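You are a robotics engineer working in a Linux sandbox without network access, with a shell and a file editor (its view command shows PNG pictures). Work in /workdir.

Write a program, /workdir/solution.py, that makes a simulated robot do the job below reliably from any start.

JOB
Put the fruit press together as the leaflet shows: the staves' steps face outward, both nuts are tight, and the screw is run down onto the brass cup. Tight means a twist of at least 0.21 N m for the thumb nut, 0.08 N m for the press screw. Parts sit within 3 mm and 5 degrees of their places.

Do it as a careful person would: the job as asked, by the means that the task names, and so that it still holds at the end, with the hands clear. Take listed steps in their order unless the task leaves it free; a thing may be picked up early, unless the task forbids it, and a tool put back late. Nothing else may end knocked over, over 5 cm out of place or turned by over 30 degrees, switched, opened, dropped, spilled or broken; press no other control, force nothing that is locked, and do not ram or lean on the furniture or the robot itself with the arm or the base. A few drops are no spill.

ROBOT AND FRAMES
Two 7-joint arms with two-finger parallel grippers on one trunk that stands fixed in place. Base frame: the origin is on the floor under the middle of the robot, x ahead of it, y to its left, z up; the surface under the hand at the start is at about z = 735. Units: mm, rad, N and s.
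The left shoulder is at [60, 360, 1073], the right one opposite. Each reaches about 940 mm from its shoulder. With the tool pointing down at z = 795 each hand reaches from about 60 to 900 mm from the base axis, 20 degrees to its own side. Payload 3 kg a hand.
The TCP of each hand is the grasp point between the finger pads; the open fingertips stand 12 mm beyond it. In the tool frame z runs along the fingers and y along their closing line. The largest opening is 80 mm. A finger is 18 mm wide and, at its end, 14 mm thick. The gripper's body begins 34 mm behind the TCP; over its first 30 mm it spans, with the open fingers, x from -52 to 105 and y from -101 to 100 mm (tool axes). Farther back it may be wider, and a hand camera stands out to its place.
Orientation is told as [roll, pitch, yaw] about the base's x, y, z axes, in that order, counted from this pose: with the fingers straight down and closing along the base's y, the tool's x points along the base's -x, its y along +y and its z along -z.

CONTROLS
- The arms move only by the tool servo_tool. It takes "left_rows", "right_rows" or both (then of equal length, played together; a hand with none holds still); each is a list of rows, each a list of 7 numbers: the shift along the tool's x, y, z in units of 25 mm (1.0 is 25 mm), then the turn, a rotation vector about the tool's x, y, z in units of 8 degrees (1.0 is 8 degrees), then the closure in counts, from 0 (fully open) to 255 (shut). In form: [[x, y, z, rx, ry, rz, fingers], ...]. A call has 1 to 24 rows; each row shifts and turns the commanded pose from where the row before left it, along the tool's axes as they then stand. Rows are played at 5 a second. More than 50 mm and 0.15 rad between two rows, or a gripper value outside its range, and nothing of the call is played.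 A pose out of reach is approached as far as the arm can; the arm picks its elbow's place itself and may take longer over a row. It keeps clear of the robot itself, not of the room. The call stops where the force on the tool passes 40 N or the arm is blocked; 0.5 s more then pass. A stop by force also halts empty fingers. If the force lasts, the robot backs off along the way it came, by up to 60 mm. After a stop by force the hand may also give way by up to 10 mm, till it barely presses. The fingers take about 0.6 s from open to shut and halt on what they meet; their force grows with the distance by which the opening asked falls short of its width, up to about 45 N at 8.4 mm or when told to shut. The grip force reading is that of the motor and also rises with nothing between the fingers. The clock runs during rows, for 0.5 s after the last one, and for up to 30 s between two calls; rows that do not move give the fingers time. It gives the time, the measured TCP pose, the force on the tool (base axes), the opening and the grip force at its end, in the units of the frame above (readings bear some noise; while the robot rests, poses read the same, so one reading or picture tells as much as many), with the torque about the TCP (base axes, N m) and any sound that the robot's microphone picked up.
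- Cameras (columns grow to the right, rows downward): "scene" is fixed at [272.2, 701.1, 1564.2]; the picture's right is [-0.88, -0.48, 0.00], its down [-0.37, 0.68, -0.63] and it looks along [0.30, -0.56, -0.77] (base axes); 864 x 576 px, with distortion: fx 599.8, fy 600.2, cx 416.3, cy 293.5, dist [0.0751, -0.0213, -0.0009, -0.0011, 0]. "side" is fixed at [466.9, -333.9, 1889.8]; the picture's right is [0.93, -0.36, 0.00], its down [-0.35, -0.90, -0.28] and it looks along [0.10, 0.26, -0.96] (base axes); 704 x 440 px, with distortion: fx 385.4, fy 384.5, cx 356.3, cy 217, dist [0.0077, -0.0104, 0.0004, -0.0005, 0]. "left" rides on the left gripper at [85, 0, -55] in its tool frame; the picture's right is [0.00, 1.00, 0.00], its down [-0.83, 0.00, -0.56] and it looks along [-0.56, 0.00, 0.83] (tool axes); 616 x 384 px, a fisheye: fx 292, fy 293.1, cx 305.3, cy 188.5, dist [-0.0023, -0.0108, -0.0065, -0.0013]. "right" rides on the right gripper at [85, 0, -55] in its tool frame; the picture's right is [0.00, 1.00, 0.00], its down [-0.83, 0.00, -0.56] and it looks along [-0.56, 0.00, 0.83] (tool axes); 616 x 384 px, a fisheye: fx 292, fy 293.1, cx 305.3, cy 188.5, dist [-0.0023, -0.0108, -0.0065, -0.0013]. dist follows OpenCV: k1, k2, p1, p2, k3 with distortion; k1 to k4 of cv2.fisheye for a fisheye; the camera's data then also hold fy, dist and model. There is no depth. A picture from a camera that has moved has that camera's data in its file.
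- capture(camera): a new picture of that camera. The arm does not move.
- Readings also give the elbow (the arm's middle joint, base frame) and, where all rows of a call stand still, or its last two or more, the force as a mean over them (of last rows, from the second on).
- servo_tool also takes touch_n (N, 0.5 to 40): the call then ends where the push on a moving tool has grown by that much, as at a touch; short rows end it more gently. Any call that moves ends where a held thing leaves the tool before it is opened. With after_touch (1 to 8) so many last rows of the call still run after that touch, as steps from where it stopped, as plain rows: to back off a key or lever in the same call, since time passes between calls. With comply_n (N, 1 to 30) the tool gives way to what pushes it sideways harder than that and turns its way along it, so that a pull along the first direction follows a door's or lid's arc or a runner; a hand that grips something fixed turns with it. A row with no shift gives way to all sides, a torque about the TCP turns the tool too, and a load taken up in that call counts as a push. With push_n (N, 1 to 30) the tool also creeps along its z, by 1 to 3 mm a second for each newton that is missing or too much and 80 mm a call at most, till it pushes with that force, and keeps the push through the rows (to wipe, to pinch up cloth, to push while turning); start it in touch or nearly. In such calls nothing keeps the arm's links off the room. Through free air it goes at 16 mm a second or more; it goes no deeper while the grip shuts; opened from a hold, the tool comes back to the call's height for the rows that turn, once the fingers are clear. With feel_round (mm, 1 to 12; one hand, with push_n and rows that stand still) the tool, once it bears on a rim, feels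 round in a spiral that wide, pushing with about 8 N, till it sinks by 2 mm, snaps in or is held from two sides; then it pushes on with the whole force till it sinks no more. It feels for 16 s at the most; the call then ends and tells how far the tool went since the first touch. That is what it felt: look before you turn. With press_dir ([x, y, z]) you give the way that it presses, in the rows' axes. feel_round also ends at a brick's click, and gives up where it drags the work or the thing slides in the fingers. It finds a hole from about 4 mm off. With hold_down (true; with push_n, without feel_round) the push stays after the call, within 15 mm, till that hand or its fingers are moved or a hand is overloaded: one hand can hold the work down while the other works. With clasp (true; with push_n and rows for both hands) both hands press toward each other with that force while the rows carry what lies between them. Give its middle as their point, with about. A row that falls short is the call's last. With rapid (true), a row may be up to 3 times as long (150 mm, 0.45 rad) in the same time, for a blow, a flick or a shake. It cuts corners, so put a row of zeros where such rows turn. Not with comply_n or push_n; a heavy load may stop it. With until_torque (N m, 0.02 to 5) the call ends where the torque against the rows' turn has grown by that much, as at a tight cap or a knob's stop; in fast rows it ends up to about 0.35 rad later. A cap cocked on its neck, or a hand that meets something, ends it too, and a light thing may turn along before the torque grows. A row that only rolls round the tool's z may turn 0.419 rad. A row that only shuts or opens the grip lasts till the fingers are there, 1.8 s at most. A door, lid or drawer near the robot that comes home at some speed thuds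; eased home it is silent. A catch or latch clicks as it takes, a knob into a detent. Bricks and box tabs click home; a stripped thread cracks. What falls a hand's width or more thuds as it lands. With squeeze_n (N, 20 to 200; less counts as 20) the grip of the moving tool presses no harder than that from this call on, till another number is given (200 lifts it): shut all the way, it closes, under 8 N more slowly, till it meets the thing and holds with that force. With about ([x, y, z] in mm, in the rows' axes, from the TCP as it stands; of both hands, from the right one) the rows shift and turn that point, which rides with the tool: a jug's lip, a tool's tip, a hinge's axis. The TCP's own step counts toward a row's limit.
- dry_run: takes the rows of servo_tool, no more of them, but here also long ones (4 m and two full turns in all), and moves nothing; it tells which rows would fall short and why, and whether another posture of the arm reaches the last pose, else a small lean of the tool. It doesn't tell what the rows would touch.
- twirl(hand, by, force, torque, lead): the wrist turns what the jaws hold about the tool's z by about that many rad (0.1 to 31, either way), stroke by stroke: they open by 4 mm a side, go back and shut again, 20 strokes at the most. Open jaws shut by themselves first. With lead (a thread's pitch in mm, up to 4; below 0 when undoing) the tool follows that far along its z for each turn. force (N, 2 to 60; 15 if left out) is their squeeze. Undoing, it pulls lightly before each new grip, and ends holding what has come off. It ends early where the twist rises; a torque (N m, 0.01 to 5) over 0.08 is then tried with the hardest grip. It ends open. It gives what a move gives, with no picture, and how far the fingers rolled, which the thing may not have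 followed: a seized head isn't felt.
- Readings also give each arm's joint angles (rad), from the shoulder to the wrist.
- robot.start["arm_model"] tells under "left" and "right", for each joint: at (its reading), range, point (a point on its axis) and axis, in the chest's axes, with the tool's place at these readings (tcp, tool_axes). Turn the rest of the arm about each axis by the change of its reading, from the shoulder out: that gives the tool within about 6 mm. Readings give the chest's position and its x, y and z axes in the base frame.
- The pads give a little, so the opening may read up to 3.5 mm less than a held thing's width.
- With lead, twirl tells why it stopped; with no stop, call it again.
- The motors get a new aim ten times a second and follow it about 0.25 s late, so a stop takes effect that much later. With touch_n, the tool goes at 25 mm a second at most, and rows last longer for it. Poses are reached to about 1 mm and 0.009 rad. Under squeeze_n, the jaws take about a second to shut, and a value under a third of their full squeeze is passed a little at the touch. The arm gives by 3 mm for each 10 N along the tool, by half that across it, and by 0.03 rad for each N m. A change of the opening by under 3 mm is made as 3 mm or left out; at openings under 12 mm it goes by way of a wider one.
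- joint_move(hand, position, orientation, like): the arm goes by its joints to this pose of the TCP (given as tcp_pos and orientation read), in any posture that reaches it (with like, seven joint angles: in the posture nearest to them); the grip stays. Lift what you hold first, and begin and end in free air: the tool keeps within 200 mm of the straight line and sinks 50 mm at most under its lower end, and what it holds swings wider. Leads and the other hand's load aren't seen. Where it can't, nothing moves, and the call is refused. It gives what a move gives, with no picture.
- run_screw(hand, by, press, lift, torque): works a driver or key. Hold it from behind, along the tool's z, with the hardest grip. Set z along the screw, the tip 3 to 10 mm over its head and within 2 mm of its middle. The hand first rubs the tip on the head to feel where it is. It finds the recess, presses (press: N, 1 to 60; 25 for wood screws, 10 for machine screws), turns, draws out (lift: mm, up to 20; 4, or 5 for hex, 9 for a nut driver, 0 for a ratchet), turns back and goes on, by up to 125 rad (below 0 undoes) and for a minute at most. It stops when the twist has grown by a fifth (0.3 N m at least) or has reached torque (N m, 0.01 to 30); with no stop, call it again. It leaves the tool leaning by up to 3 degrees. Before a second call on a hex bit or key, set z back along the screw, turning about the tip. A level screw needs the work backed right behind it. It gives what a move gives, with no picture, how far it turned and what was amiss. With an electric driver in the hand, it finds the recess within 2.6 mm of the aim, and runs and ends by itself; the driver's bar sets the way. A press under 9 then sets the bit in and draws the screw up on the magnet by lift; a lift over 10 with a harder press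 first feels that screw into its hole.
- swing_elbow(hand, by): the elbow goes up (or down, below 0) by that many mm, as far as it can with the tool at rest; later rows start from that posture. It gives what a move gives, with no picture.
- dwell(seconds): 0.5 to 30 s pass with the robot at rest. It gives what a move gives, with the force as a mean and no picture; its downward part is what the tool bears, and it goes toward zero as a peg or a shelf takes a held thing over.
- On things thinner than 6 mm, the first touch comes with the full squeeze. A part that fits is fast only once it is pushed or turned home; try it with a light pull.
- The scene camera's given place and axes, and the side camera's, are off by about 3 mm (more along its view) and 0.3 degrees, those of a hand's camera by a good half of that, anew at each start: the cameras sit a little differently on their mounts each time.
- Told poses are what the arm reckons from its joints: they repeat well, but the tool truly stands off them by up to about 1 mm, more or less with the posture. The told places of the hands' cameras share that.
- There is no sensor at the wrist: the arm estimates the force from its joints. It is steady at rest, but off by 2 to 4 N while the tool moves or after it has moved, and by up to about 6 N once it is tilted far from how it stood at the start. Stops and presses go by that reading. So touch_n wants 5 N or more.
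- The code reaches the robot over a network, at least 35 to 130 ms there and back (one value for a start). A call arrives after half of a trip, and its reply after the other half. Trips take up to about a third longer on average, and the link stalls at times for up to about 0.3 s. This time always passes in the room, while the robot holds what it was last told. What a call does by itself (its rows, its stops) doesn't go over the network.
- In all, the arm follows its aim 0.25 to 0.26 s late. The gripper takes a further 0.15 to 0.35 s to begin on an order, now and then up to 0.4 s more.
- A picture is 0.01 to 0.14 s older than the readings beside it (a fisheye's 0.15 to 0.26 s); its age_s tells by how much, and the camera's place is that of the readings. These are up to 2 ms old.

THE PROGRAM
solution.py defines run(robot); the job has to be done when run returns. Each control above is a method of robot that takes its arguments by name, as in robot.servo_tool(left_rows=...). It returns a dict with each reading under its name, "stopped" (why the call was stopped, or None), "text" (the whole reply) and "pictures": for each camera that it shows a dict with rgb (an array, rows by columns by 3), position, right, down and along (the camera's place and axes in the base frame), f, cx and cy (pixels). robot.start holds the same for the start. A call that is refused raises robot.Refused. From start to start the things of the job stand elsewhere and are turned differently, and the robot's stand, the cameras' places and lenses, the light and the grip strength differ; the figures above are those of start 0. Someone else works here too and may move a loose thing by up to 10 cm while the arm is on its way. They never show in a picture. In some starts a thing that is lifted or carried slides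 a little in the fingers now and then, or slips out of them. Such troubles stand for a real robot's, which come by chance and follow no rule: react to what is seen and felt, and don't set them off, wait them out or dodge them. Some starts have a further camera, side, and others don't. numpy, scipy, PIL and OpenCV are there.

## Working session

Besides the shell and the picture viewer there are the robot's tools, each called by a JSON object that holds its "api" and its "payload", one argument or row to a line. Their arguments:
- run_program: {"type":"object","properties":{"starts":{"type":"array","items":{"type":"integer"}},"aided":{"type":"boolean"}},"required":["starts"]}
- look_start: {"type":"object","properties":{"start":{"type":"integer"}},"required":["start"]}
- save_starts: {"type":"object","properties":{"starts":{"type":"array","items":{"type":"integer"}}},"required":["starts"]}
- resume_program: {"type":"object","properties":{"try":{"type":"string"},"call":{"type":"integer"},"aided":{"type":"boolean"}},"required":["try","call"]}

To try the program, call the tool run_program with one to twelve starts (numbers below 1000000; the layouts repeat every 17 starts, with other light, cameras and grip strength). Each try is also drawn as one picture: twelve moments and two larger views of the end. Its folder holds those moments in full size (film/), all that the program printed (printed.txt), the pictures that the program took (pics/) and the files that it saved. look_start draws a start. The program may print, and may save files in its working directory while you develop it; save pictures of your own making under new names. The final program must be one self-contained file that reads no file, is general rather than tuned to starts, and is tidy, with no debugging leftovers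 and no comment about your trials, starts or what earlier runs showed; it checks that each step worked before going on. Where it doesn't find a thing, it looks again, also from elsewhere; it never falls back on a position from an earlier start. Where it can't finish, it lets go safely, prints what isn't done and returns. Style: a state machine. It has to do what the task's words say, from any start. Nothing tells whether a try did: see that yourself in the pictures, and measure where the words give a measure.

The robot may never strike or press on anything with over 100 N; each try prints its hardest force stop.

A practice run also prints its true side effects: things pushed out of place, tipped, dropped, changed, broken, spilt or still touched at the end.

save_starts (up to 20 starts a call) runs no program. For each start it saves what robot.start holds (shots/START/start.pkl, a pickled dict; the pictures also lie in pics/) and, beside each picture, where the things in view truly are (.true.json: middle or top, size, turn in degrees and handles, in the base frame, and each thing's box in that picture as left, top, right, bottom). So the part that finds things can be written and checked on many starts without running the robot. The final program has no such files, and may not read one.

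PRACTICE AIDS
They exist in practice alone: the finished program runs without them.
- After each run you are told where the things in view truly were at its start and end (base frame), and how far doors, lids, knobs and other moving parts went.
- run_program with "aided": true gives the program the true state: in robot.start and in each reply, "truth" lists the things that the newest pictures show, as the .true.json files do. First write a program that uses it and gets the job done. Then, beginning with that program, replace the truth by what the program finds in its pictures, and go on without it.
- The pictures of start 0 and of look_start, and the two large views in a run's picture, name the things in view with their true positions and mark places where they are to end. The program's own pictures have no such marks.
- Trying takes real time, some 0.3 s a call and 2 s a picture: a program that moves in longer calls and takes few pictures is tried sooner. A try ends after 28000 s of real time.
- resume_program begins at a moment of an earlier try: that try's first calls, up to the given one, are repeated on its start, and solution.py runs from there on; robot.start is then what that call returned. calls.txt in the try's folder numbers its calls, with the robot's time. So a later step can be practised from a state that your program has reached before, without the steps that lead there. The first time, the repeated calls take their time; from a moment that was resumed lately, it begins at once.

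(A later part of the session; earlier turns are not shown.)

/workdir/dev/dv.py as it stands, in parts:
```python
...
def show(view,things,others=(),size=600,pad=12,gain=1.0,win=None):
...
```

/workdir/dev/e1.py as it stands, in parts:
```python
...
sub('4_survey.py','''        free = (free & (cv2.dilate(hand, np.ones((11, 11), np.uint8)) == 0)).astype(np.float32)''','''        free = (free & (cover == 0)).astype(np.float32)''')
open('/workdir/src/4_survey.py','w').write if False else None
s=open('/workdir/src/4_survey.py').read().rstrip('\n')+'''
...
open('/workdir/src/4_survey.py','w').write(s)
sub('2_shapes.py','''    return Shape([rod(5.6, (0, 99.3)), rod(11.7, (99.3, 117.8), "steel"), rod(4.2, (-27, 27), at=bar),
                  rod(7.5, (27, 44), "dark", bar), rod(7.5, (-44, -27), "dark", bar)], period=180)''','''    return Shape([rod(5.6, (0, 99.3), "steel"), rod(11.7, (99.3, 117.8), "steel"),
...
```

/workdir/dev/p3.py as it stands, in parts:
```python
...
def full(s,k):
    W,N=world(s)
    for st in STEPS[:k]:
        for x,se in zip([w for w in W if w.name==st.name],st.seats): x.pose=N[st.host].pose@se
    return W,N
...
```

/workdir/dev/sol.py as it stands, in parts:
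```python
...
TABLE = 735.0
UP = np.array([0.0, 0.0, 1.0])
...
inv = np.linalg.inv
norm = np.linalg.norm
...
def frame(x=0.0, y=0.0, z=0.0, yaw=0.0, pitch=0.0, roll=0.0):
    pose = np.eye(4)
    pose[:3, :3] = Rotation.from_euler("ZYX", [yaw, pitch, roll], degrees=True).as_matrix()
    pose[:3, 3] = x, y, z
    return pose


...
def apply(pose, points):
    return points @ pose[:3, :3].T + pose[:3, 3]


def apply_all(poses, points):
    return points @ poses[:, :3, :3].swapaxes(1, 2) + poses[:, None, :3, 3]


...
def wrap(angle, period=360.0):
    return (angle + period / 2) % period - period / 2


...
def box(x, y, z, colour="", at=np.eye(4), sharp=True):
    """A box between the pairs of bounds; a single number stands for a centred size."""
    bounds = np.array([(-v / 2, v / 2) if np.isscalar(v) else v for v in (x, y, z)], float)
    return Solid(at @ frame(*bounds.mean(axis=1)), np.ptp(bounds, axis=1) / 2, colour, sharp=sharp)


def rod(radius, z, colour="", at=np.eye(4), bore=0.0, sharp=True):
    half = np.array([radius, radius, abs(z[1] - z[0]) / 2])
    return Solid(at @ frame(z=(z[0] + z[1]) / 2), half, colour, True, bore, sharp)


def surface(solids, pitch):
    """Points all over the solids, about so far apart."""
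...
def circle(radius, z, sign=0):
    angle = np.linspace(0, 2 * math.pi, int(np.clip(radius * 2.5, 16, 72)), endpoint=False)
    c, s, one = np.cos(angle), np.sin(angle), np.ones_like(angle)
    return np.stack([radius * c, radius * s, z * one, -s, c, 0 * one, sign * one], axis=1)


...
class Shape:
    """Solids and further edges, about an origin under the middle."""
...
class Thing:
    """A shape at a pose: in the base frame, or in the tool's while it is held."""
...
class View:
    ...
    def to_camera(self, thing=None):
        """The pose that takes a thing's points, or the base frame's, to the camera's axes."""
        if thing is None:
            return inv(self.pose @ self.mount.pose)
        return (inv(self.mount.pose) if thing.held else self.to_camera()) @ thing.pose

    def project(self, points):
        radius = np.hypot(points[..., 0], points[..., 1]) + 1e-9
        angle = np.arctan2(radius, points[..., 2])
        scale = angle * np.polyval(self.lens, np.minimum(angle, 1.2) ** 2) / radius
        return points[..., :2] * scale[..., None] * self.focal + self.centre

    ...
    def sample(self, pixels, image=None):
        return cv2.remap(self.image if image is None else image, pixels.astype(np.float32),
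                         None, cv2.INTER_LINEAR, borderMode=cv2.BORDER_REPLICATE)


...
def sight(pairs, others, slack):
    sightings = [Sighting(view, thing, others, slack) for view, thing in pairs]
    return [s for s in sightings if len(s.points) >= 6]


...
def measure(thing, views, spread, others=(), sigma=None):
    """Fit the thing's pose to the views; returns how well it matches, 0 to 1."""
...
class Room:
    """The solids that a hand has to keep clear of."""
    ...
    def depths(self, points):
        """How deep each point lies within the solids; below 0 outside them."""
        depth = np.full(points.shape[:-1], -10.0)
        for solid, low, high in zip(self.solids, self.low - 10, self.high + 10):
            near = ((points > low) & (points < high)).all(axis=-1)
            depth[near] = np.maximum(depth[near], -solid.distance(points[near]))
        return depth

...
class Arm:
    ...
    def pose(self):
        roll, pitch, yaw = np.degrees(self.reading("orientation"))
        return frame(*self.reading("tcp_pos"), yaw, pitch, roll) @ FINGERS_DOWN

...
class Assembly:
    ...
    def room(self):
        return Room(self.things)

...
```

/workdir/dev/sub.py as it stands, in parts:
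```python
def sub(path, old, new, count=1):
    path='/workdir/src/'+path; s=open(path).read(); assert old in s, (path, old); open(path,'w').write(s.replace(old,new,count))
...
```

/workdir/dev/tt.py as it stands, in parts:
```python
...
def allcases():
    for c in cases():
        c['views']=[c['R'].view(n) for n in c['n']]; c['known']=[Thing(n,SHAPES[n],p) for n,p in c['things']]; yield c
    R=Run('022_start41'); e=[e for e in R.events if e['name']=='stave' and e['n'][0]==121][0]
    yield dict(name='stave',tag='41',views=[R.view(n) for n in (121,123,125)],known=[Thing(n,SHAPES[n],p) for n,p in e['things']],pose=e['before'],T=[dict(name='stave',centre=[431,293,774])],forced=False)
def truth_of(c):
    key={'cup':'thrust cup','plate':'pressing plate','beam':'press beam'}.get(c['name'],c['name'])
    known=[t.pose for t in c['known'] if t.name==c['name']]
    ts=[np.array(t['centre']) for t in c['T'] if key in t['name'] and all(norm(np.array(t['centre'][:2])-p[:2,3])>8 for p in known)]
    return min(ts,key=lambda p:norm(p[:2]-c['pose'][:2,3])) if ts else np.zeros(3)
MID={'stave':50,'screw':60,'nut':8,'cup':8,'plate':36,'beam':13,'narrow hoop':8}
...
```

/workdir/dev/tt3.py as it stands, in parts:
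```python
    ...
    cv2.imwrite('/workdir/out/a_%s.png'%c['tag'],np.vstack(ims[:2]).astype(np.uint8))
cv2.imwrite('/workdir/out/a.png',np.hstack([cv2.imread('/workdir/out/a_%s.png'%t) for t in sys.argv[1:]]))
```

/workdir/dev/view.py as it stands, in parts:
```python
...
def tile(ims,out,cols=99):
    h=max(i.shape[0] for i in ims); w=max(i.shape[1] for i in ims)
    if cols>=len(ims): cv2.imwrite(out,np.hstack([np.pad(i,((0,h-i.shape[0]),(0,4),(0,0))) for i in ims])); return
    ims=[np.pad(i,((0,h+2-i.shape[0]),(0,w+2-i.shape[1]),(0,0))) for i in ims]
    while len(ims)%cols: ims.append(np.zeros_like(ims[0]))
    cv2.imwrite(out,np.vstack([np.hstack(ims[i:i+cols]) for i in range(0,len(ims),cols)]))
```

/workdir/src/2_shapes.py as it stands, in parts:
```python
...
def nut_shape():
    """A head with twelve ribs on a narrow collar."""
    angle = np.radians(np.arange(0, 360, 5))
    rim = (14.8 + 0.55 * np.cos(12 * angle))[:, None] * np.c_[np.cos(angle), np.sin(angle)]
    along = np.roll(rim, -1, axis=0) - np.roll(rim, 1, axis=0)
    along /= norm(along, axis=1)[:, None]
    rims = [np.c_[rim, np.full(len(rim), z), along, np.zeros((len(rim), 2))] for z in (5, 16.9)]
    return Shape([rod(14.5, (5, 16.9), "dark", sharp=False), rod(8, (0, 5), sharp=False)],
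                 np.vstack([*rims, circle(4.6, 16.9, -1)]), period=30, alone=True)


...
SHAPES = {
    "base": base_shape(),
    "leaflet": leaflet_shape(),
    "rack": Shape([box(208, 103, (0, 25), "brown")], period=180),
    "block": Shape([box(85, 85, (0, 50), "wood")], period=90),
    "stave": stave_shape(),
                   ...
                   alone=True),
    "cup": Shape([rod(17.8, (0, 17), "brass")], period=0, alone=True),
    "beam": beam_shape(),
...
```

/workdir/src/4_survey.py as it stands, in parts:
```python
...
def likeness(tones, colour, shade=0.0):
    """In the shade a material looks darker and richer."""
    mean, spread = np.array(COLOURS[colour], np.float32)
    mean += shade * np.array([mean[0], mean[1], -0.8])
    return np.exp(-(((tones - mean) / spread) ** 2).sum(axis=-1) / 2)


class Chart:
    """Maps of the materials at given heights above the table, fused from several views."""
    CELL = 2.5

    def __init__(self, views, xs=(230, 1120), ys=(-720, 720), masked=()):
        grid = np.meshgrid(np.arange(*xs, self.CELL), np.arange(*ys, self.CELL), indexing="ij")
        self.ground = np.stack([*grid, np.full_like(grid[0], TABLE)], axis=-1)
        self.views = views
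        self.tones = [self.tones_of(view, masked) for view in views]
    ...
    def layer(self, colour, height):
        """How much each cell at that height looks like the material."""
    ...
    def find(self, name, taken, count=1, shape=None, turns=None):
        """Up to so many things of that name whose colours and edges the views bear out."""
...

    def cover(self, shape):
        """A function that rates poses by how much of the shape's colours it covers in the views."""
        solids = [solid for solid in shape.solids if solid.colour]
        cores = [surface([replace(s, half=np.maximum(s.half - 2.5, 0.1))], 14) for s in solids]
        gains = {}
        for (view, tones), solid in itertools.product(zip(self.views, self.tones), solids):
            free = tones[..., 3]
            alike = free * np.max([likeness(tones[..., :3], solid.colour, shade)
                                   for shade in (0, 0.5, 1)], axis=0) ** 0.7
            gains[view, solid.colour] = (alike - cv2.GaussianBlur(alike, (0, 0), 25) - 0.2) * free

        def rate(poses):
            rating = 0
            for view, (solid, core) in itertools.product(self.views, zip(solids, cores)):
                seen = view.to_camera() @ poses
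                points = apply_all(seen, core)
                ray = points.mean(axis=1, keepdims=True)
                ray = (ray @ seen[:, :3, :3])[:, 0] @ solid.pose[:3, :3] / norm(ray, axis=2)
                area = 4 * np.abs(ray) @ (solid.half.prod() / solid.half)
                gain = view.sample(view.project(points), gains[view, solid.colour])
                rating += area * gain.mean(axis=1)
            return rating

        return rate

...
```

```bash
cd /workdir/dev; cat > e8.py <<'EOF'
from sub import *
import re
s=open('/workdir/src/4_survey.py').read()
i=s.index('    def cover(self')
s=s[:i].rstrip()+'''


def lookalikes(thing):
    """Its pose, and the poses that fill nearly the same space."""
    middle = frame(*thing.shape.middle)
    quarters = range(0, 360, 90)
    turns = {"stave": [frame(yaw=a, roll=b) for a in quarters for b in (0, 180)],
             "beam": [frame(roll=a) for a in quarters],
             "cup": [np.eye(4), frame(roll=180)],
             "nut": [frame(yaw=a, roll=b) for a in (0, 15) for b in (0, 180)]}
    return [thing.pose @ middle @ turn @ inv(middle) for turn in turns.get(thing.name, [np.eye(4)])]


class Hunt:
    """The search for a fallen thing, which may stand, lie or lean at any height.

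    A state is the place of its middle, its heading, its lean and its turn about its own axis.
    """
    LEANS = {0: 2, 50: 1, 70: 1, 90: 4, 110: 1, 130: 1, 180: 1}     # with the effort spent on each

    def __init__(self, thing, views, region, others):
        self.thing, self.views, self.others, self.room = thing, views, others, Room(others)
        self.solids = [solid for solid in thing.shape.solids if solid.colour]
        colours = {solid.colour for solid in self.solids}
        self.chart = Chart(views, *region, masked=[
            other for other in others
            if other.name == "base" or colours & {solid.colour for solid in other.shape.solids}])
        self.gains = {}
        for (view, tones), colour in itertools.product(zip(views, self.chart.tones), colours):
            shades = [likeness(tones[..., :3], colour, shade) for shade in (0, 0.5, 1)]
            alike = np.max(shades, axis=0) ** 0.7 * tones[..., 3]
            self.gains[view, colour] = (stand_out(alike, 25) - 0.2) * tones[..., 3]
        self.cores = [surface([replace(solid, half=np.maximum(solid.half - 2.5, 0.1))], 14)
                      for solid in self.solids]
        self.middle = thing.shape.middle
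        self.random = np.random.default_rng(0)

    def poses(self, states):
        poses = np.tile(np.eye(4), (len(states), 1, 1))
        poses[:, :3, :3] = Rotation.from_euler("ZYZ", states[:, 3:], degrees=True).as_matrix()
        poses[:, :3, 3] = states[:, :3] - poses[:, :3, :3] @ self.middle
        return poses

    def seeds(self):
        """For each lean, states that put one of the thing's solids on a patch of its colour."""
        heights = np.arange(8, 100, 15)
        odds = np.array([[stand_out(self.chart.layer(solid.colour, height), 8)
                          for solid in self.solids] for height in heights], float).clip(1e-3) ** 2
        for angle, effort in self.LEANS.items():
            count = 2500 * effort
            cells = self.random.choice(odds.size, count, p=odds.ravel() / odds.sum())
            level, which, i, j = np.unravel_index(cells, odds.shape)
            turns = np.c_[self.random.uniform(0, 360, count), np.full(count, angle),
                          90 * self.random.integers(4, size=count)]
            offsets = np.array([solid.pose[:3, 3] - self.middle for solid in self.solids])[which]
            offsets = Rotation.from_euler("ZYZ", turns, degrees=True).apply(offsets)
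            yield effort, np.c_[self.chart.ground[i, j] + heights[level, None] * UP - offsets, turns]

    def plausible(self, poses):
        """How likely each pose is for lying low and not within other things."""
        points = apply_all(poses, np.vstack(self.cores)[::2])
        sunk = np.clip(self.room.depths(points) / 3, 0, 1).mean(axis=1)
        lowest = points[..., 2].min(axis=1) - TABLE
        return (1 - sunk) ** 4 * np.interp(lowest, (-6, 0, 5, 30, 70, 140), (0, 1, 1, 0.8, 0.6, 0))

    def cover(self, states):
        """How much of the thing's colours each state would cover in the views."""
        poses, total = self.poses(states), 0
        for view, (solid, core) in itertools.product(self.views, zip(self.solids, self.cores)):
            seen = view.to_camera() @ poses
            points = apply_all(seen, core)
            ray = points.mean(axis=1, keepdims=True)
            ray = (ray @ seen[:, :3, :3])[:, 0] @ solid.pose[:3, :3] / norm(ray, axis=2)
            gain = view.sample(view.project(points), self.gains[view, solid.colour]).mean(axis=1)
            total += gain * (np.abs(ray) @ (solid.half.prod() / solid.half))
        return total * self.plausible(poses)

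    def guesses(self):
        """The best few poses of each lean, by their colours."""
        for effort, states in self.seeds():
            rating = self.cover(states)
            for size in np.geomspace(1, 0.15, 30):
                best = np.argsort(-rating)[:int(300 * effort * size)]
                states, rating = states[best], rating[best]
                tries = states + size * self.random.normal(0, (6, 6, 6, 12, 0, 0), states.shape)
                rated = self.cover(tries)
                states[rated > rating], rating = tries[rated > rating], np.maximum(rated, rating)
            for _ in range(effort + 1):
                best = states[[np.argmax(rating)]]
                gaps = norm((states - best)[:, :3], axis=1) + np.abs(wrap((states - best)[:, 3]))
                rating[gaps < 20] = -np.inf
                yield self.poses(best)[0]

    def settle(self, guesses, spread):
        """Give the thing the pose, measured from each guess, that most edges bear out."""
        thing, rated = self.thing, []
        for thing.pose in list(guesses):
            match = measure(thing, self.views, spread, self.others)
            shown = sight([(view, thing) for view in self.views], self.others, 1)
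            weight = (sum(len(s.points) for s in shown) / 400) ** 0.3
            rated.append((match * weight * self.plausible(thing.pose[None])[0] ** 0.5, thing.pose))
        self.rated = sorted(round(float(r), 2) for r, _ in rated)[::-1]
        rating, thing.pose = max(rated, key=lambda entry: entry[0])
        return rating

    def run(self, hints):
        """Returns how well the views show the thing at the pose that it is given."""
        self.settle([*hints, *self.guesses()], (7, 7, 6, 6, 6, 8))
        return self.settle(lookalikes(self.thing), (5, 5, 4, 3, 3, 5))


'''
s=re.sub(r'\nLEANS = .*\n','',s,count=1)
s=s.replace('''class Chart:''','''def stand_out(image, blur):
    return image - cv2.GaussianBlur(image, (0, 0), blur)


class Chart:''')
open('/workdir/src/4_survey.py','w').write(s)
sub('2_shapes.py','''"cup": Shape([rod(17.8, (0, 17), "brass")], period=0, alone=True),''','''"cup": Shape([rod(17.8, (0, 17), "brass")], circle(14.4, 0), period=0, alone=True),''')
sub('2_shapes.py','np.vstack([*rims, circle(4.6, 16.9, -1)])','np.vstack([*rims, circle(4.6, 16.9, -1), circle(4.6, 0)])')
EOF
python3 e8.py; cd ..; ./build.sh; cd dev; cat > tt2.py <<'EOF'
from tt import *
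ims=[]
for c in allcases():
    if c['name'] not in sys.argv[1:] and c['tag'] not in sys.argv[1:]: continue
    t=Thing(c['name'],SHAPES[c['name']],c['pose']); t0=time.process_time(); region=[(m-220,m+220) for m in c['pose'][:2,3]]
    F=Chart(c['views'],*region).find(t.name,c['known'])
    H=Hunt(t,c['views'],region,c['known']); a=[]
    if F: H.settle([F[0].pose],(2,2,0,0,0,2)); a=H.rated
    H.run([f.pose for f in F])
    print(c['tag'],c['name'],'F'*c['forced'],'truth',truth_of(c),'t %.0f'%(time.process_time()-t0),apply(t.pose,MID[c['name']]*UP).round(0),t.pose[2,:3],H.rated[:4],'find',a,F[0].pose[:2,3].round(0) if F else '')
    ims.append(show(c['views'][0],[t],c['known'],size=200,gain=1.3)); cv2.putText(ims[-1],f"{c['tag']} {H.rated[0]}",(3,14),0,.5,(255,0,0),2)
ims+=[ims[0]*0]*(-len(ims)%7); cv2.imwrite('/workdir/out/a.png',np.vstack([np.hstack(ims[i:i+7]) for i in range(0,len(ims),7)]))
EOF
(python3 tt2.py stave screw > /tmp/o1.txt &) ; sleep 5; python3 tt2.py nut cup plate beam; cat /tmp/o1.txt
```

```text
0.2 nut F truth [0. 0. 0.] t 8 [ 588. -660.  749.] [-0.18 -0.98  0.02] [0.7, 0.69, 0.64, 0.64] find [0.37] [ 589. -663.]
0.3 plate  truth [ 496. -321.  780.] t 22 [ 498. -322.  779.] [-0.15 -0.16  0.98] [0.71] find [0.34] [ 502. -316.]
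0.4 beam  truth [ 735. -369.  748.] t 18 [ 737. -370.  748.] [-0.   -0.01  1.  ] [0.94, 0.6, 0.0, 0.0] find [0.93] [ 737. -370.]
0.5 nut  truth [0. 0. 0.] t 7 [ 503. -446.  742.] [-0.02 -0.    1.  ] [0.78, 0.72, 0.71, 0.66] find [0.76] [ 503. -446.]
1.2 nut  truth [0. 0. 0.] t 8 [ 483. -314.  742.] [0.01 0.02 1.  ] [0.75, 0.71, 0.68, 0.63] find [0.72] [ 482. -314.]
1.3 cup F truth [ 431. -528.  743.] t 8 [ 431. -528.  742.] [ 0.01 -0.01  1.  ] [0.69, 0.52] find [0.69] [ 430. -528.]
1.4 plate F truth [ 724. -305.  771.] t 22 [ 724. -306.  772.] [-0.02 -0.01  1.  ] [0.74] find [0.71] [ 724. -306.]
1.5 beam  truth [ 863. -451.  748.] t 21 [ 863. -452.  747.] [ 0.   -0.01  1.  ] [0.9, 0.53, 0.0, 0.0] find [0.88] [ 863. -452.]
1.6 nut F truth [0. 0. 0.] t 8 [ 475. -462.  743.] [-0.02  0.02  1.  ] [0.77, 0.73, 0.69, 0.64] find [0.77] [ 476. -462.]
2.2 nut  truth [0. 0. 0.] t 8 [ 465. -384.  743.] [0.01 0.   1.  ] [0.8, 0.72, 0.72, 0.65] find [0.76] [ 465. -384.]
2.3 cup F truth [ 489. -181.  743.] t 8 [ 489. -181.  743.] [-0. -0.  1.] [0.73, 0.54] find [0.73] [ 490. -181.]
2.4 plate F truth [ 415. -392.  780.] t 23 [ 415. -393.  781.] [-0.13  0.2   0.97] [0.7] find [0.29] [ 422. -394.]
2.5 beam  truth [ 680. -375.  757.] t 20 [ 680. -376.  757.] [ 0.08 -0.    1.  ] [0.95, 0.82, 0.23, 0.0] find [0.58] [ 684. -375.]
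2.6 nut  truth [0. 0. 0.] t 8 [ 462. -439.  743.] [-0.    0.01 -1.  ] [0.75, 0.7, 0.68, 0.64] find [0.52] [ 461. -439.]
3.2 nut  truth [0. 0. 0.] t 9 [ 643. -134.  743.] [-0.01 -0.    1.  ] [0.8, 0.75, 0.71, 0.65] find [0.74] [ 643. -134.]
3.3 cup F truth [ 540. -260.  743.] t 9 [ 540. -260.  744.] [-0.03 -0.03  1.  ] [0.66, 0.65] find [0.63] [ 540. -260.]
3.4 plate  truth [563. -74. 771.] t 24 [564. -74. 773.] [-0.01  0.02  1.  ] [0.85] find [0.82] [564. -74.]
3.5 beam  truth [ 683. -372.  748.] t 22 [ 683. -372.  748.] [-0.    0.01  1.  ] [0.97, 0.61, 0.0, 0.0] find [0.96] [ 683. -372.]
3.6 nut F truth [0. 0. 0.] t 8 [ 643. -134.  743.] [ 0.02 -0.01  1.  ] [0.77, 0.74, 0.66, 0.64] find [0.32] [ 689. -198.]
4.2 nut  truth [0. 0. 0.] t 9 [ 650. -355.  742.] [-0.01 -0.    1.  ] [0.78, 0.7, 0.69, 0.61] find [0.77] [ 650. -355.]
4.3 plate F truth [ 436. -306.  771.] t 25 [ 435. -306.  772.] [0. 0. 1.] [0.72] find [0.71] [ 435. -306.]
4.4 beam  truth [ 749. -216.  748.] t 22 [ 748. -216.  747.] [ 0.   -0.01  1.  ] [0.88, 0.47, 0.0, 0.0] find [0.86] [ 748. -216.]
4.5 nut F truth [0. 0. 0.] t 8 [ 651. -354.  741.] [ 0.01 -0.01  1.  ] [0.81, 0.77, 0.71, 0.68] find [0.76] [ 649. -354.]
7.2 nut  truth [0. 0. 0.] t 9 [ 567. -203.  741.] [ 0.04 -0.02  1.  ] [0.74, 0.71, 0.68, 0.65] find [0.7] [ 566. -203.]
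7.3 cup  truth [ 590. -255.  743.] t 9 [ 590. -256.  743.] [0.01 0.   1.  ] [0.63, 0.46] find [0.64] [ 590. -256.]
7.4 beam F truth [ 674. -178.  748.] t 22 [ 675. -178.  747.] [ 0.   -0.03  1.  ] [0.87, 0.47, 0.0, 0.0] find [0.85] [ 674. -178.]
7.5 nut  truth [0. 0. 0.] t 8 [395.  26. 743.] [0.   0.01 1.  ] [0.8, 0.73, 0.72, 0.65] find [0.79] [395.  26.]
0.0 stave  truth [552.  -3. 742.] t 15 [552.  -2. 743.] [-1.   -0.03  0.09] [0.52, 0.51, 0.46, 0.4] find [] 
0.1 screw  truth [0. 0. 0.] t 14 [ 569. -306.  745.] [-0.16 -0.98  0.09] [0.68] find [] 
1.0 stave  truth [525.  -2. 811.] t 14 [525.  -3. 810.] [-0.01  0.    1.  ] [0.49, 0.35, 0.34, 0.26] find [] 
1.1 screw  truth [0. 0. 0.] t 14 [ 602. -443.  741.] [ 0.16 -0.98  0.14] [0.31] find [] 
2.0 stave  truth [548.  41. 742.] t 16 [548.  42. 742.] [1.   0.01 0.04] [0.72, 0.62, 0.54, 0.28] find [] 
2.1 screw  truth [0. 0. 0.] t 14 [ 712. -304.  744.] [0.1  0.99 0.06] [0.7] find [] 
3.0 stave  truth [624. 146. 785.] t 18 [625. 146. 785.] [-0.01  0.01  1.  ] [0.75, 0.61, 0.56, 0.52] find [0.54] [625. 146.]
3.1 screw  truth [0. 0. 0.] t 14 [ 654. -244.  743.] [-0.11 -0.99  0.05] [0.75] find [] 
4.0 stave  truth [653. 205. 774.] t 15 [653. 205. 774.] [-0.06  1.    0.01] [0.47, 0.46, 0.34, 0.33] find [] 
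4.1 screw  truth [0. 0. 0.] t 15 [ 525. -218.  748.] [-0.   -1.   -0.02] [0.59] find [] 
7.0 stave  truth [453. 124. 742.] t 15 [453. 124. 741.] [ 1. -0.  0.] [0.79, 0.69, 0.66, 0.6] find [] 
7.1 screw  truth [0. 0. 0.] t 16 [ 485. -203.  746.] [0.16 0.98 0.09] [0.54] find [] 
41 stave  truth [431 293 774] t 16 [430. 292. 774.] [0.07 1.   0.01] [0.49, 0.45, 0.44, 0.39] find [] 
```

```bash
cd /workdir/dev; cat > tt4.py <<'EOF'
from tt import *
ims=[]
for c in allcases():
    if c['tag'] not in sys.argv[1:]: continue
    t=Thing(c['name'],SHAPES[c['name']],c['pose']); region=[(m-220,m+220) for m in c['pose'][:2,3]]
    H=Hunt(t,c['views'],region,c['known']); H.run([]); 
    if c['tag']=='3.3' and t.pose[2,2]>0: t.pose=lookalikes(t)[1]; measure(t,c['views'],(2,2,2,2,2,0))
    print(c['tag'],t.pose[2],H.rated,H.plausible(t.pose[None]))
    ims.append(np.hstack([show(v,[t],c['known'],size=300,gain=1.6,pad=6) for v in c['views']]+[show(c['views'][0],[t],[Thing('x',Shape([box(900,900,(900,901))]),frame(600,0,0))],size=300,gain=2.2,pad=6)*0]))
    v=c['views'][0]; u=v.project(apply(v.to_camera(t),t.shape.middle)); r=70 if t.name=='screw' else 20
    ims[-1][:,900:]=cv2.resize(cv2.getRectSubPix((255*(v.image[:,:,::-1]/255)**.55).astype(np.uint8).copy(),(2*r,2*r),tuple(map(float,u))),(300,300),interpolation=cv2.INTER_CUBIC)
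cv2.imwrite('/workdir/out/a.png',np.vstack(ims))
EOF
python3 tt4.py 0.2 2.6 3.3 1.1
```

```text
0.2 [ -0.18  -0.98   0.02 749.27] [0.7, 0.69, 0.64, 0.64] [1.]
1.1 [  0.16  -0.98   0.14 732.87] [0.31] [0.29]
2.6 [ -0.     0.01  -1.   751.  ] [0.75, 0.7, 0.68, 0.64] [0.97]
3.3 [ -0.03   0.03  -1.   753.26] [0.66, 0.65] [0.92]
```

View /workdir/out/a.png

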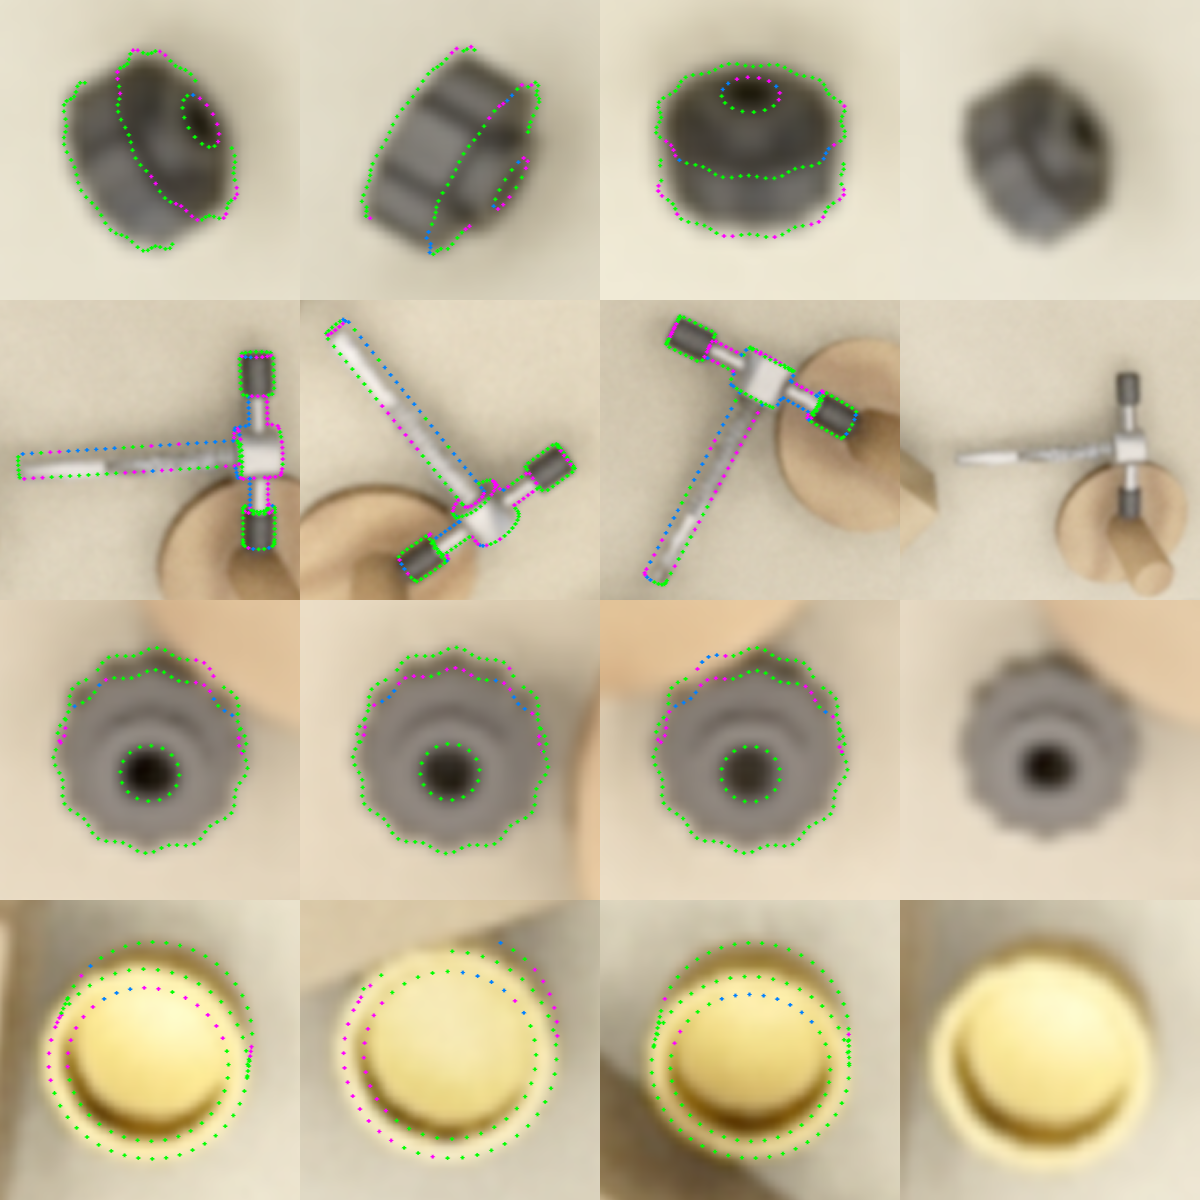

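```bash
cd /workdir && cat build.sh && wc -l src/* && cat src/1_geometry.py src/2_shapes.py
```

```text
#!/bin/bash
cd /workdir && cat src/[0-9]_*.py > dev/sol.py && if [ -n "$1" ]; then cat dev/sol.py $2 > solution.py; fi
  237 src/1_geometry.py
  106 src/2_shapes.py
  209 src/3_vision.py
  252 src/4_survey.py
  292 src/5_arms.py
  137 src/6_plans.py
  491 src/7_machine.py
 1724 total
"""Put the fruit press together.

The hand cameras survey the table and are calibrated on the press base. A state
machine then fetches the parts in the leaflet's order, measures each one before
the grasp and again in the fingers, sets it in its place by touch and checks
it. Last it tightens the nuts and runs the screw down onto the cup.

Lengths are in mm, angles in degrees, poses are 4 x 4 matrices.
"""
import itertools
import math
from collections import Counter
from dataclasses import dataclass, field, replace
from enum import Enum, auto

import cv2
import numpy as np
from scipy.optimize import linear_sum_assignment
from scipy.spatial.transform import Rotation

TABLE = 735.0
UP = np.array([0.0, 0.0, 1.0])
FINGERS_DOWN = np.diag([-1.0, 1.0, -1.0, 1.0])
inv = np.linalg.inv
norm = np.linalg.norm


# ---------------------------------------------------------------- geometry

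def frame(x=0.0, y=0.0, z=0.0, yaw=0.0, pitch=0.0, roll=0.0):
    pose = np.eye(4)
    pose[:3, :3] = Rotation.from_euler("ZYX", [yaw, pitch, roll], degrees=True).as_matrix()
    pose[:3, 3] = x, y, z
    return pose


def hand_frame(x=0.0, y=0.0, z=0.0, yaw=0.0, tilt=0.0):
    """Tool pose with the fingers down; a positive tilt lifts the camera."""
    return frame(x, y, z, yaw, tilt) @ FINGERS_DOWN


def twist(six):
    """Pose of a shift and a rotation vector."""
    pose = np.eye(4)
    pose[:3, :3] = cv2.Rodrigues(np.radians(np.asarray(six[3:], float)))[0]
    pose[:3, 3] = six[:3]
    return pose


def untwist(pose):
    return np.r_[pose[:3, 3], np.degrees(Rotation.from_matrix(pose[:3, :3]).as_rotvec())]


def apply(pose, points):
    return points @ pose[:3, :3].T + pose[:3, 3]


def apply_all(poses, points):
    return points @ poses[:, :3, :3].swapaxes(1, 2) + poses[:, None, :3, 3]


def shifted(pose, by):
    pose = pose.copy()
    pose[:3, 3] += by
    return pose


def at_height(pose, z):
    return shifted(pose, (z - pose[2, 3]) * UP)


def heading(pose):
    """The turn about the vertical that is left once the lean is taken out."""
    return math.degrees(math.atan2(pose[1, 0] - pose[0, 1], pose[0, 0] + pose[1, 1]))


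def lean(pose):
    """The angle between the pose's z and the vertical."""
    return math.degrees(math.acos(np.clip(pose[2, 2], -1, 1)))


def wrap(angle, period=360.0):
    return (angle + period / 2) % period - period / 2


def apart(a, b):
    """Level distance between two poses."""
    return norm(a[:2, 3] - b[:2, 3])


@dataclass
class Solid:
    """A box, or a rod along its own z that may have a bore."""
    pose: np.ndarray
    half: np.ndarray
    colour: str = ""
    round: bool = False
    bore: float = 0.0
    sharp: bool = True      # whether its edges are used for measuring

    def moved(self, pose):
        return Solid(pose @ self.pose, self.half, self.colour, self.round, self.bore, self.sharp)

    def distance(self, points):
        """Signed distance of the points from the surface."""
        p = np.abs((points - self.pose[:3, 3]) @ self.pose[:3, :3])
        if self.round:
            r = np.hypot(p[..., 0], p[..., 1])
            a = b = np.maximum(r - self.half[0], self.bore - r if self.bore else -np.inf)
            b = np.minimum(b, 0)
        else:
            a, b = p[..., 0] - self.half[0], p[..., 1] - self.half[1]
        c = p[..., 2] - self.half[2]
        outside = np.sqrt(sum(np.maximum(v, 0) ** 2 for v in (a, b, c)))
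        return outside + np.minimum(np.maximum(np.maximum(a, b), c), 0)

    def hides(self, points, eye, grow):
        """Whether the solid, grown by so much, lies between each point and the eye."""
        start = (points - self.pose[:3, 3]) @ self.pose[:3, :3]
        ray = (eye - points) @ self.pose[:3, :3]
        length = norm(ray, axis=1)
        ray = ray / length[:, None] + 1e-9
        half = self.half + grow
        a, b = (-half - start) / ray, (half - start) / ray
        enter = np.maximum(np.minimum(a, b).max(axis=1), 0)
        leave = np.minimum(np.maximum(a, b).min(axis=1), length)
        if not self.round:
            return leave - enter > 0.3
        level = (ray[:, :2] ** 2).sum(axis=1)
        nearest = -(start[:, :2] * ray[:, :2]).sum(axis=1) / level
        miss = ((start[:, :2] + nearest[:, None] * ray[:, :2]) ** 2).sum(axis=1)

        def chord(radius):
            span = np.sqrt(np.maximum(max(radius, 0) ** 2 - miss, 0) / level)
            return np.maximum(np.minimum(leave, nearest + span)
                              - np.maximum(enter, nearest - span), 0)

        return chord(half[0]) - (chord(self.bore - grow) if self.bore else 0) > 0.3

    def edges(self, eye):
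        """Samples of the rims, corners and outline, as seen from the eye."""
        x, y, z = self.half
        if self.round:
            rims = [circle(r, h) for r in (x, self.bore) if r for h in (-z, z)]
            ex, ey, _ = apply(inv(self.pose), eye)
            if math.hypot(ex, ey) > x:
                spread = math.acos(x / math.hypot(ex, ey))
                for angle in math.atan2(ey, ex) + np.array([-spread, spread]):
                    foot = x * math.cos(angle), x * math.sin(angle)
                    rims.append(line((*foot, -z), (*foot, z)))
            return move_edges(self.pose, np.vstack(rims))
        corners = list(itertools.product((-x, x), (-y, y), (-z, z)))
        return move_edges(self.pose, np.vstack([
            line(a, b) for a, b in itertools.combinations(corners, 2)
            if np.count_nonzero(np.subtract(a, b)) == 1]))


def box(x, y, z, colour="", at=np.eye(4), sharp=True):
    """A box between the pairs of bounds; a single number stands for a centred size."""
    bounds = np.array([(-v / 2, v / 2) if np.isscalar(v) else v for v in (x, y, z)], float)
    return Solid(at @ frame(*bounds.mean(axis=1)), np.ptp(bounds, axis=1) / 2, colour, sharp=sharp)


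def rod(radius, z, colour="", at=np.eye(4), bore=0.0, sharp=True):
    half = np.array([radius, radius, abs(z[1] - z[0]) / 2])
    return Solid(at @ frame(z=(z[0] + z[1]) / 2), half, colour, True, bore, sharp)


def surface(solids, pitch):
    """Points all over the solids, about so far apart."""
    points = []
    for solid in solids:
        axes = (np.linspace(-h, h, math.ceil(2 * h / pitch) + 1) for h in solid.half)
        grid = np.stack(np.meshgrid(*axes), axis=-1).reshape(-1, 3)
        grid = grid[(np.abs(grid) > solid.half - 1e-6).any(axis=1)]
        if solid.round:
            radius = norm(grid[:, :2], axis=1, keepdims=True) + 1e-9
            grid[:, :2] *= np.clip(radius, solid.bore, solid.half[0]) / radius
        points.append(apply(solid.pose, grid))
    return np.vstack(points)


# An edge sample is a point, a direction and a sign: +1 where the picture is
# brighter on the edge's left, -1 on its right, 0 where that is not known.

def line(a, b, sign=0, pitch=2.5):
    a, b = np.array(a, float), np.array(b, float)
    length = norm(b - a)
    count = int(np.clip(length / pitch, 2, 24))
    trim = min(0.3, 1.8 / length)
    along = np.linspace(trim, 1 - trim, count)[:, None]
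    return np.hstack([a + along * (b - a), np.tile([*(b - a) / length, sign], (count, 1))])


def outline(corners, sign=0, pitch=2.5):
    return np.vstack([line(a, b, sign, pitch) for a, b in zip(corners, corners[1:])])


def circle(radius, z, sign=0):
    angle = np.linspace(0, 2 * math.pi, int(np.clip(radius * 2.5, 16, 72)), endpoint=False)
    c, s, one = np.cos(angle), np.sin(angle), np.ones_like(angle)
    return np.stack([radius * c, radius * s, z * one, -s, c, 0 * one, sign * one], axis=1)


def move_edges(pose, edges):
    return np.hstack([apply(pose, edges[:, :3]), edges[:, 3:6] @ pose[:3, :3].T, edges[:, 6:]])


@dataclass
class Shape:
    """Solids and further edges, about an origin under the middle."""
    solids: list
    marks: np.ndarray = field(default_factory=lambda: np.zeros((0, 7)))
    period: float = 360.0       # the turn that leaves it alike; 0 for a round thing
    alone: bool = False         # whether bare table is to be seen all round it

    @property
    def middle(self):
        corners = surface(self.solids, 100)
        return (corners.min(axis=0) + corners.max(axis=0)) / 2

    def moved(self, pose):
        return Shape([solid.moved(pose) for solid in self.solids], move_edges(pose, self.marks))


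@dataclass(eq=False)
class Thing:
    """A shape at a pose: in the base frame, or in the tool's while it is held."""
    name: str
    shape: Shape
    pose: np.ndarray
    held: bool = False

    def solids(self):
        return [solid.moved(self.pose) for solid in self.shape.solids]


# ---------------------------------------------------------------- the things

POST = 98.0             # from the base's axis, along its x; the spout points along its -y
RING = 56.0             # the pockets' distance from the axis
FLOOR = 63.0            # heights above the table: the basket's floor
SHOULDER = 172.0        # and the posts' shoulders
POCKETS = [frame(yaw=18 + 36 * k) @ frame(x=RING, z=45) for k in range(10)]
SLOTS = [frame(42 * i, 26 * j, 8) for i in range(-2, 3) for j in (-1, 1)]
LEVEL_X = frame(pitch=90)


def base_shape():
    solids = [rod(117.7, (45, 60.9), "red", bore=113.7, sharp=False),
              rod(116, (25, 45), "red", sharp=False),
              rod(70, (45, FLOOR), "red", sharp=False),
              box(36, (-138, -116), (38, 55), "red", sharp=False)]
    for x in (-POST, POST):
        solids += [rod(7.2, (45, SHOULDER), at=frame(x)), rod(3.9, (SHOULDER, 204), at=frame(x))]
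    mouth = outline([(7.3 * a, 13.3 * b, FLOOR - 45)
                     for a, b in ((-1, -1), (1, -1), (1, 1), (-1, 1), (-1, -1))], -1, 4)
    marks = [move_edges(pocket, mouth) for pocket in POCKETS]
    return Shape(solids, np.vstack([*marks, circle(117.7, 60.9), circle(113.7, 60.9)]))


def leaflet_shape():
    board = frame(pitch=30)
    drawings = [rod(radius, (-0.5, 0), "print", board @ frame(0, y, z) @ LEVEL_X, sharp=False)
                for y, z, radius in ((-125, 52, 31), (26, 50, 27), (151, 215, 20))]
    return Shape([box((0, 5), 420, (8, 307), at=board),
                  box((0, 165), 420, (0, 5), sharp=False),
                  box((50, 130), 280, (0, 85), sharp=False), *drawings])


def stave_shape():
    """The step faces +x; the tongue is chamfered on that side."""
    profile = [(-7, 82), (-7, 100), (-2, 100), (1, 94), (1, 82)]
    marks = [outline([(x, y, z) for x, z in profile]) for y in (-12.9, 12.9)]
    marks += [line((x, -13, z), (x, 13, z)) for x, z in profile[1:]]
    return Shape([box(13.8, 25.8, (0, 82), "wood"),
                  box((-7, 1), 25.8, (82, 94), "wood", sharp=False),
                  box((-7, -2), 25.8, (94, 100), "wood", sharp=False)], np.vstack(marks))


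def hoop_shape(radius, colour):
    lugs = [box((radius, radius + 16), 9.8, (0, 16.3), colour, frame(yaw=a)) for a in (0, 180)]
    return Shape([rod(radius, (0, 16.3), colour, bore=radius - 2.4), *lugs], period=180, alone=True)


def beam_shape():
    holes = [move_edges(frame(x), circle(4.7, 18, -1)) for x in (-POST, POST)]
    return Shape([box(227.4, 29.7, (0, 18), "red"), rod(13.45, (18, 26.1), "brass", bore=7.9)],
                 np.vstack(holes), period=180, alone=True)


def nut_shape():
    """A head with twelve ribs on a narrow collar."""
    angle = np.radians(np.arange(0, 360, 5))
    rim = (14.8 + 0.55 * np.cos(12 * angle))[:, None] * np.c_[np.cos(angle), np.sin(angle)]
    along = np.roll(rim, -1, axis=0) - np.roll(rim, 1, axis=0)
    along /= norm(along, axis=1)[:, None]
    rims = [np.c_[rim, np.full(len(rim), z), along, np.zeros((len(rim), 2))] for z in (5, 16.9)]
    return Shape([rod(14.5, (5, 16.9), "dark", sharp=False), rod(8, (0, 5), sharp=False)],
                 np.vstack([*rims, circle(4.6, 16.9, -1), circle(4.6, 0)]), period=30, alone=True)


def screw_shape():
    bar = frame(z=109) @ LEVEL_X
    return Shape([rod(5.6, (0, 99.3), "steel"), rod(11.7, (99.3, 117.8), "steel"),
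                  rod(4.2, (-27, 27), at=bar), rod(7.5, (27, 44), "dark", bar),
                  rod(7.5, (-44, -27), "dark", bar)], period=180)


SHAPES = {
    "base": base_shape(),
    "leaflet": leaflet_shape(),
    "rack": Shape([box(208, 103, (0, 25), "brown")], period=180),
    "block": Shape([box(85, 85, (0, 50), "wood")], period=90),
    "stave": stave_shape(),
    "wide hoop": hoop_shape(68.3, "dark"),
    "narrow hoop": hoop_shape(62.2, "steel"),
    "plate": Shape([rod(46.3, (0, 10.5), "wood"), rod(13.9, (10.5, 70), "wood")], period=0,
                   alone=True),
    "cup": Shape([rod(17.8, (0, 17), "brass")], circle(14.4, 0), period=0, alone=True),
    "beam": beam_shape(),
    "nut": nut_shape(),
    "screw": screw_shape(),
}
FULL_RACK = Shape(SHAPES["rack"].solids + [box(13.8, 25.8, (17, 82), "wood", slot) for slot in SLOTS]
                  + [box(13.8, 25.8, (82, 100), "wood", slot, sharp=False) for slot in SLOTS],
                  period=180)


def finger_shape(opening):
    """The fingers in the tool frame, with the edges of their dark pads."""
    solids, marks = [], []
    for side in (1, -1):
        inner, front, back = (side * (opening / 2 + d) for d in (0, 9.35, 8.0))
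        solids += [box(18, sorted((inner, inner + side * 14)), (-6, 9.5), sharp=False),
                   box(20, sorted((back, inner + side * 25)), (-36, -4), sharp=False)]
        marks += [outline([(8.84, inner + side, 9.3), (8.84, front, 9.3), (8.84, front, -6)],
                          side, 1.3),
                  outline([(8.84, back, -6), (-7.9, back, -6), (-7.9, inner + side, -6)],
                          side, 1.3)]
    return Shape(solids, np.vstack(marks))
```

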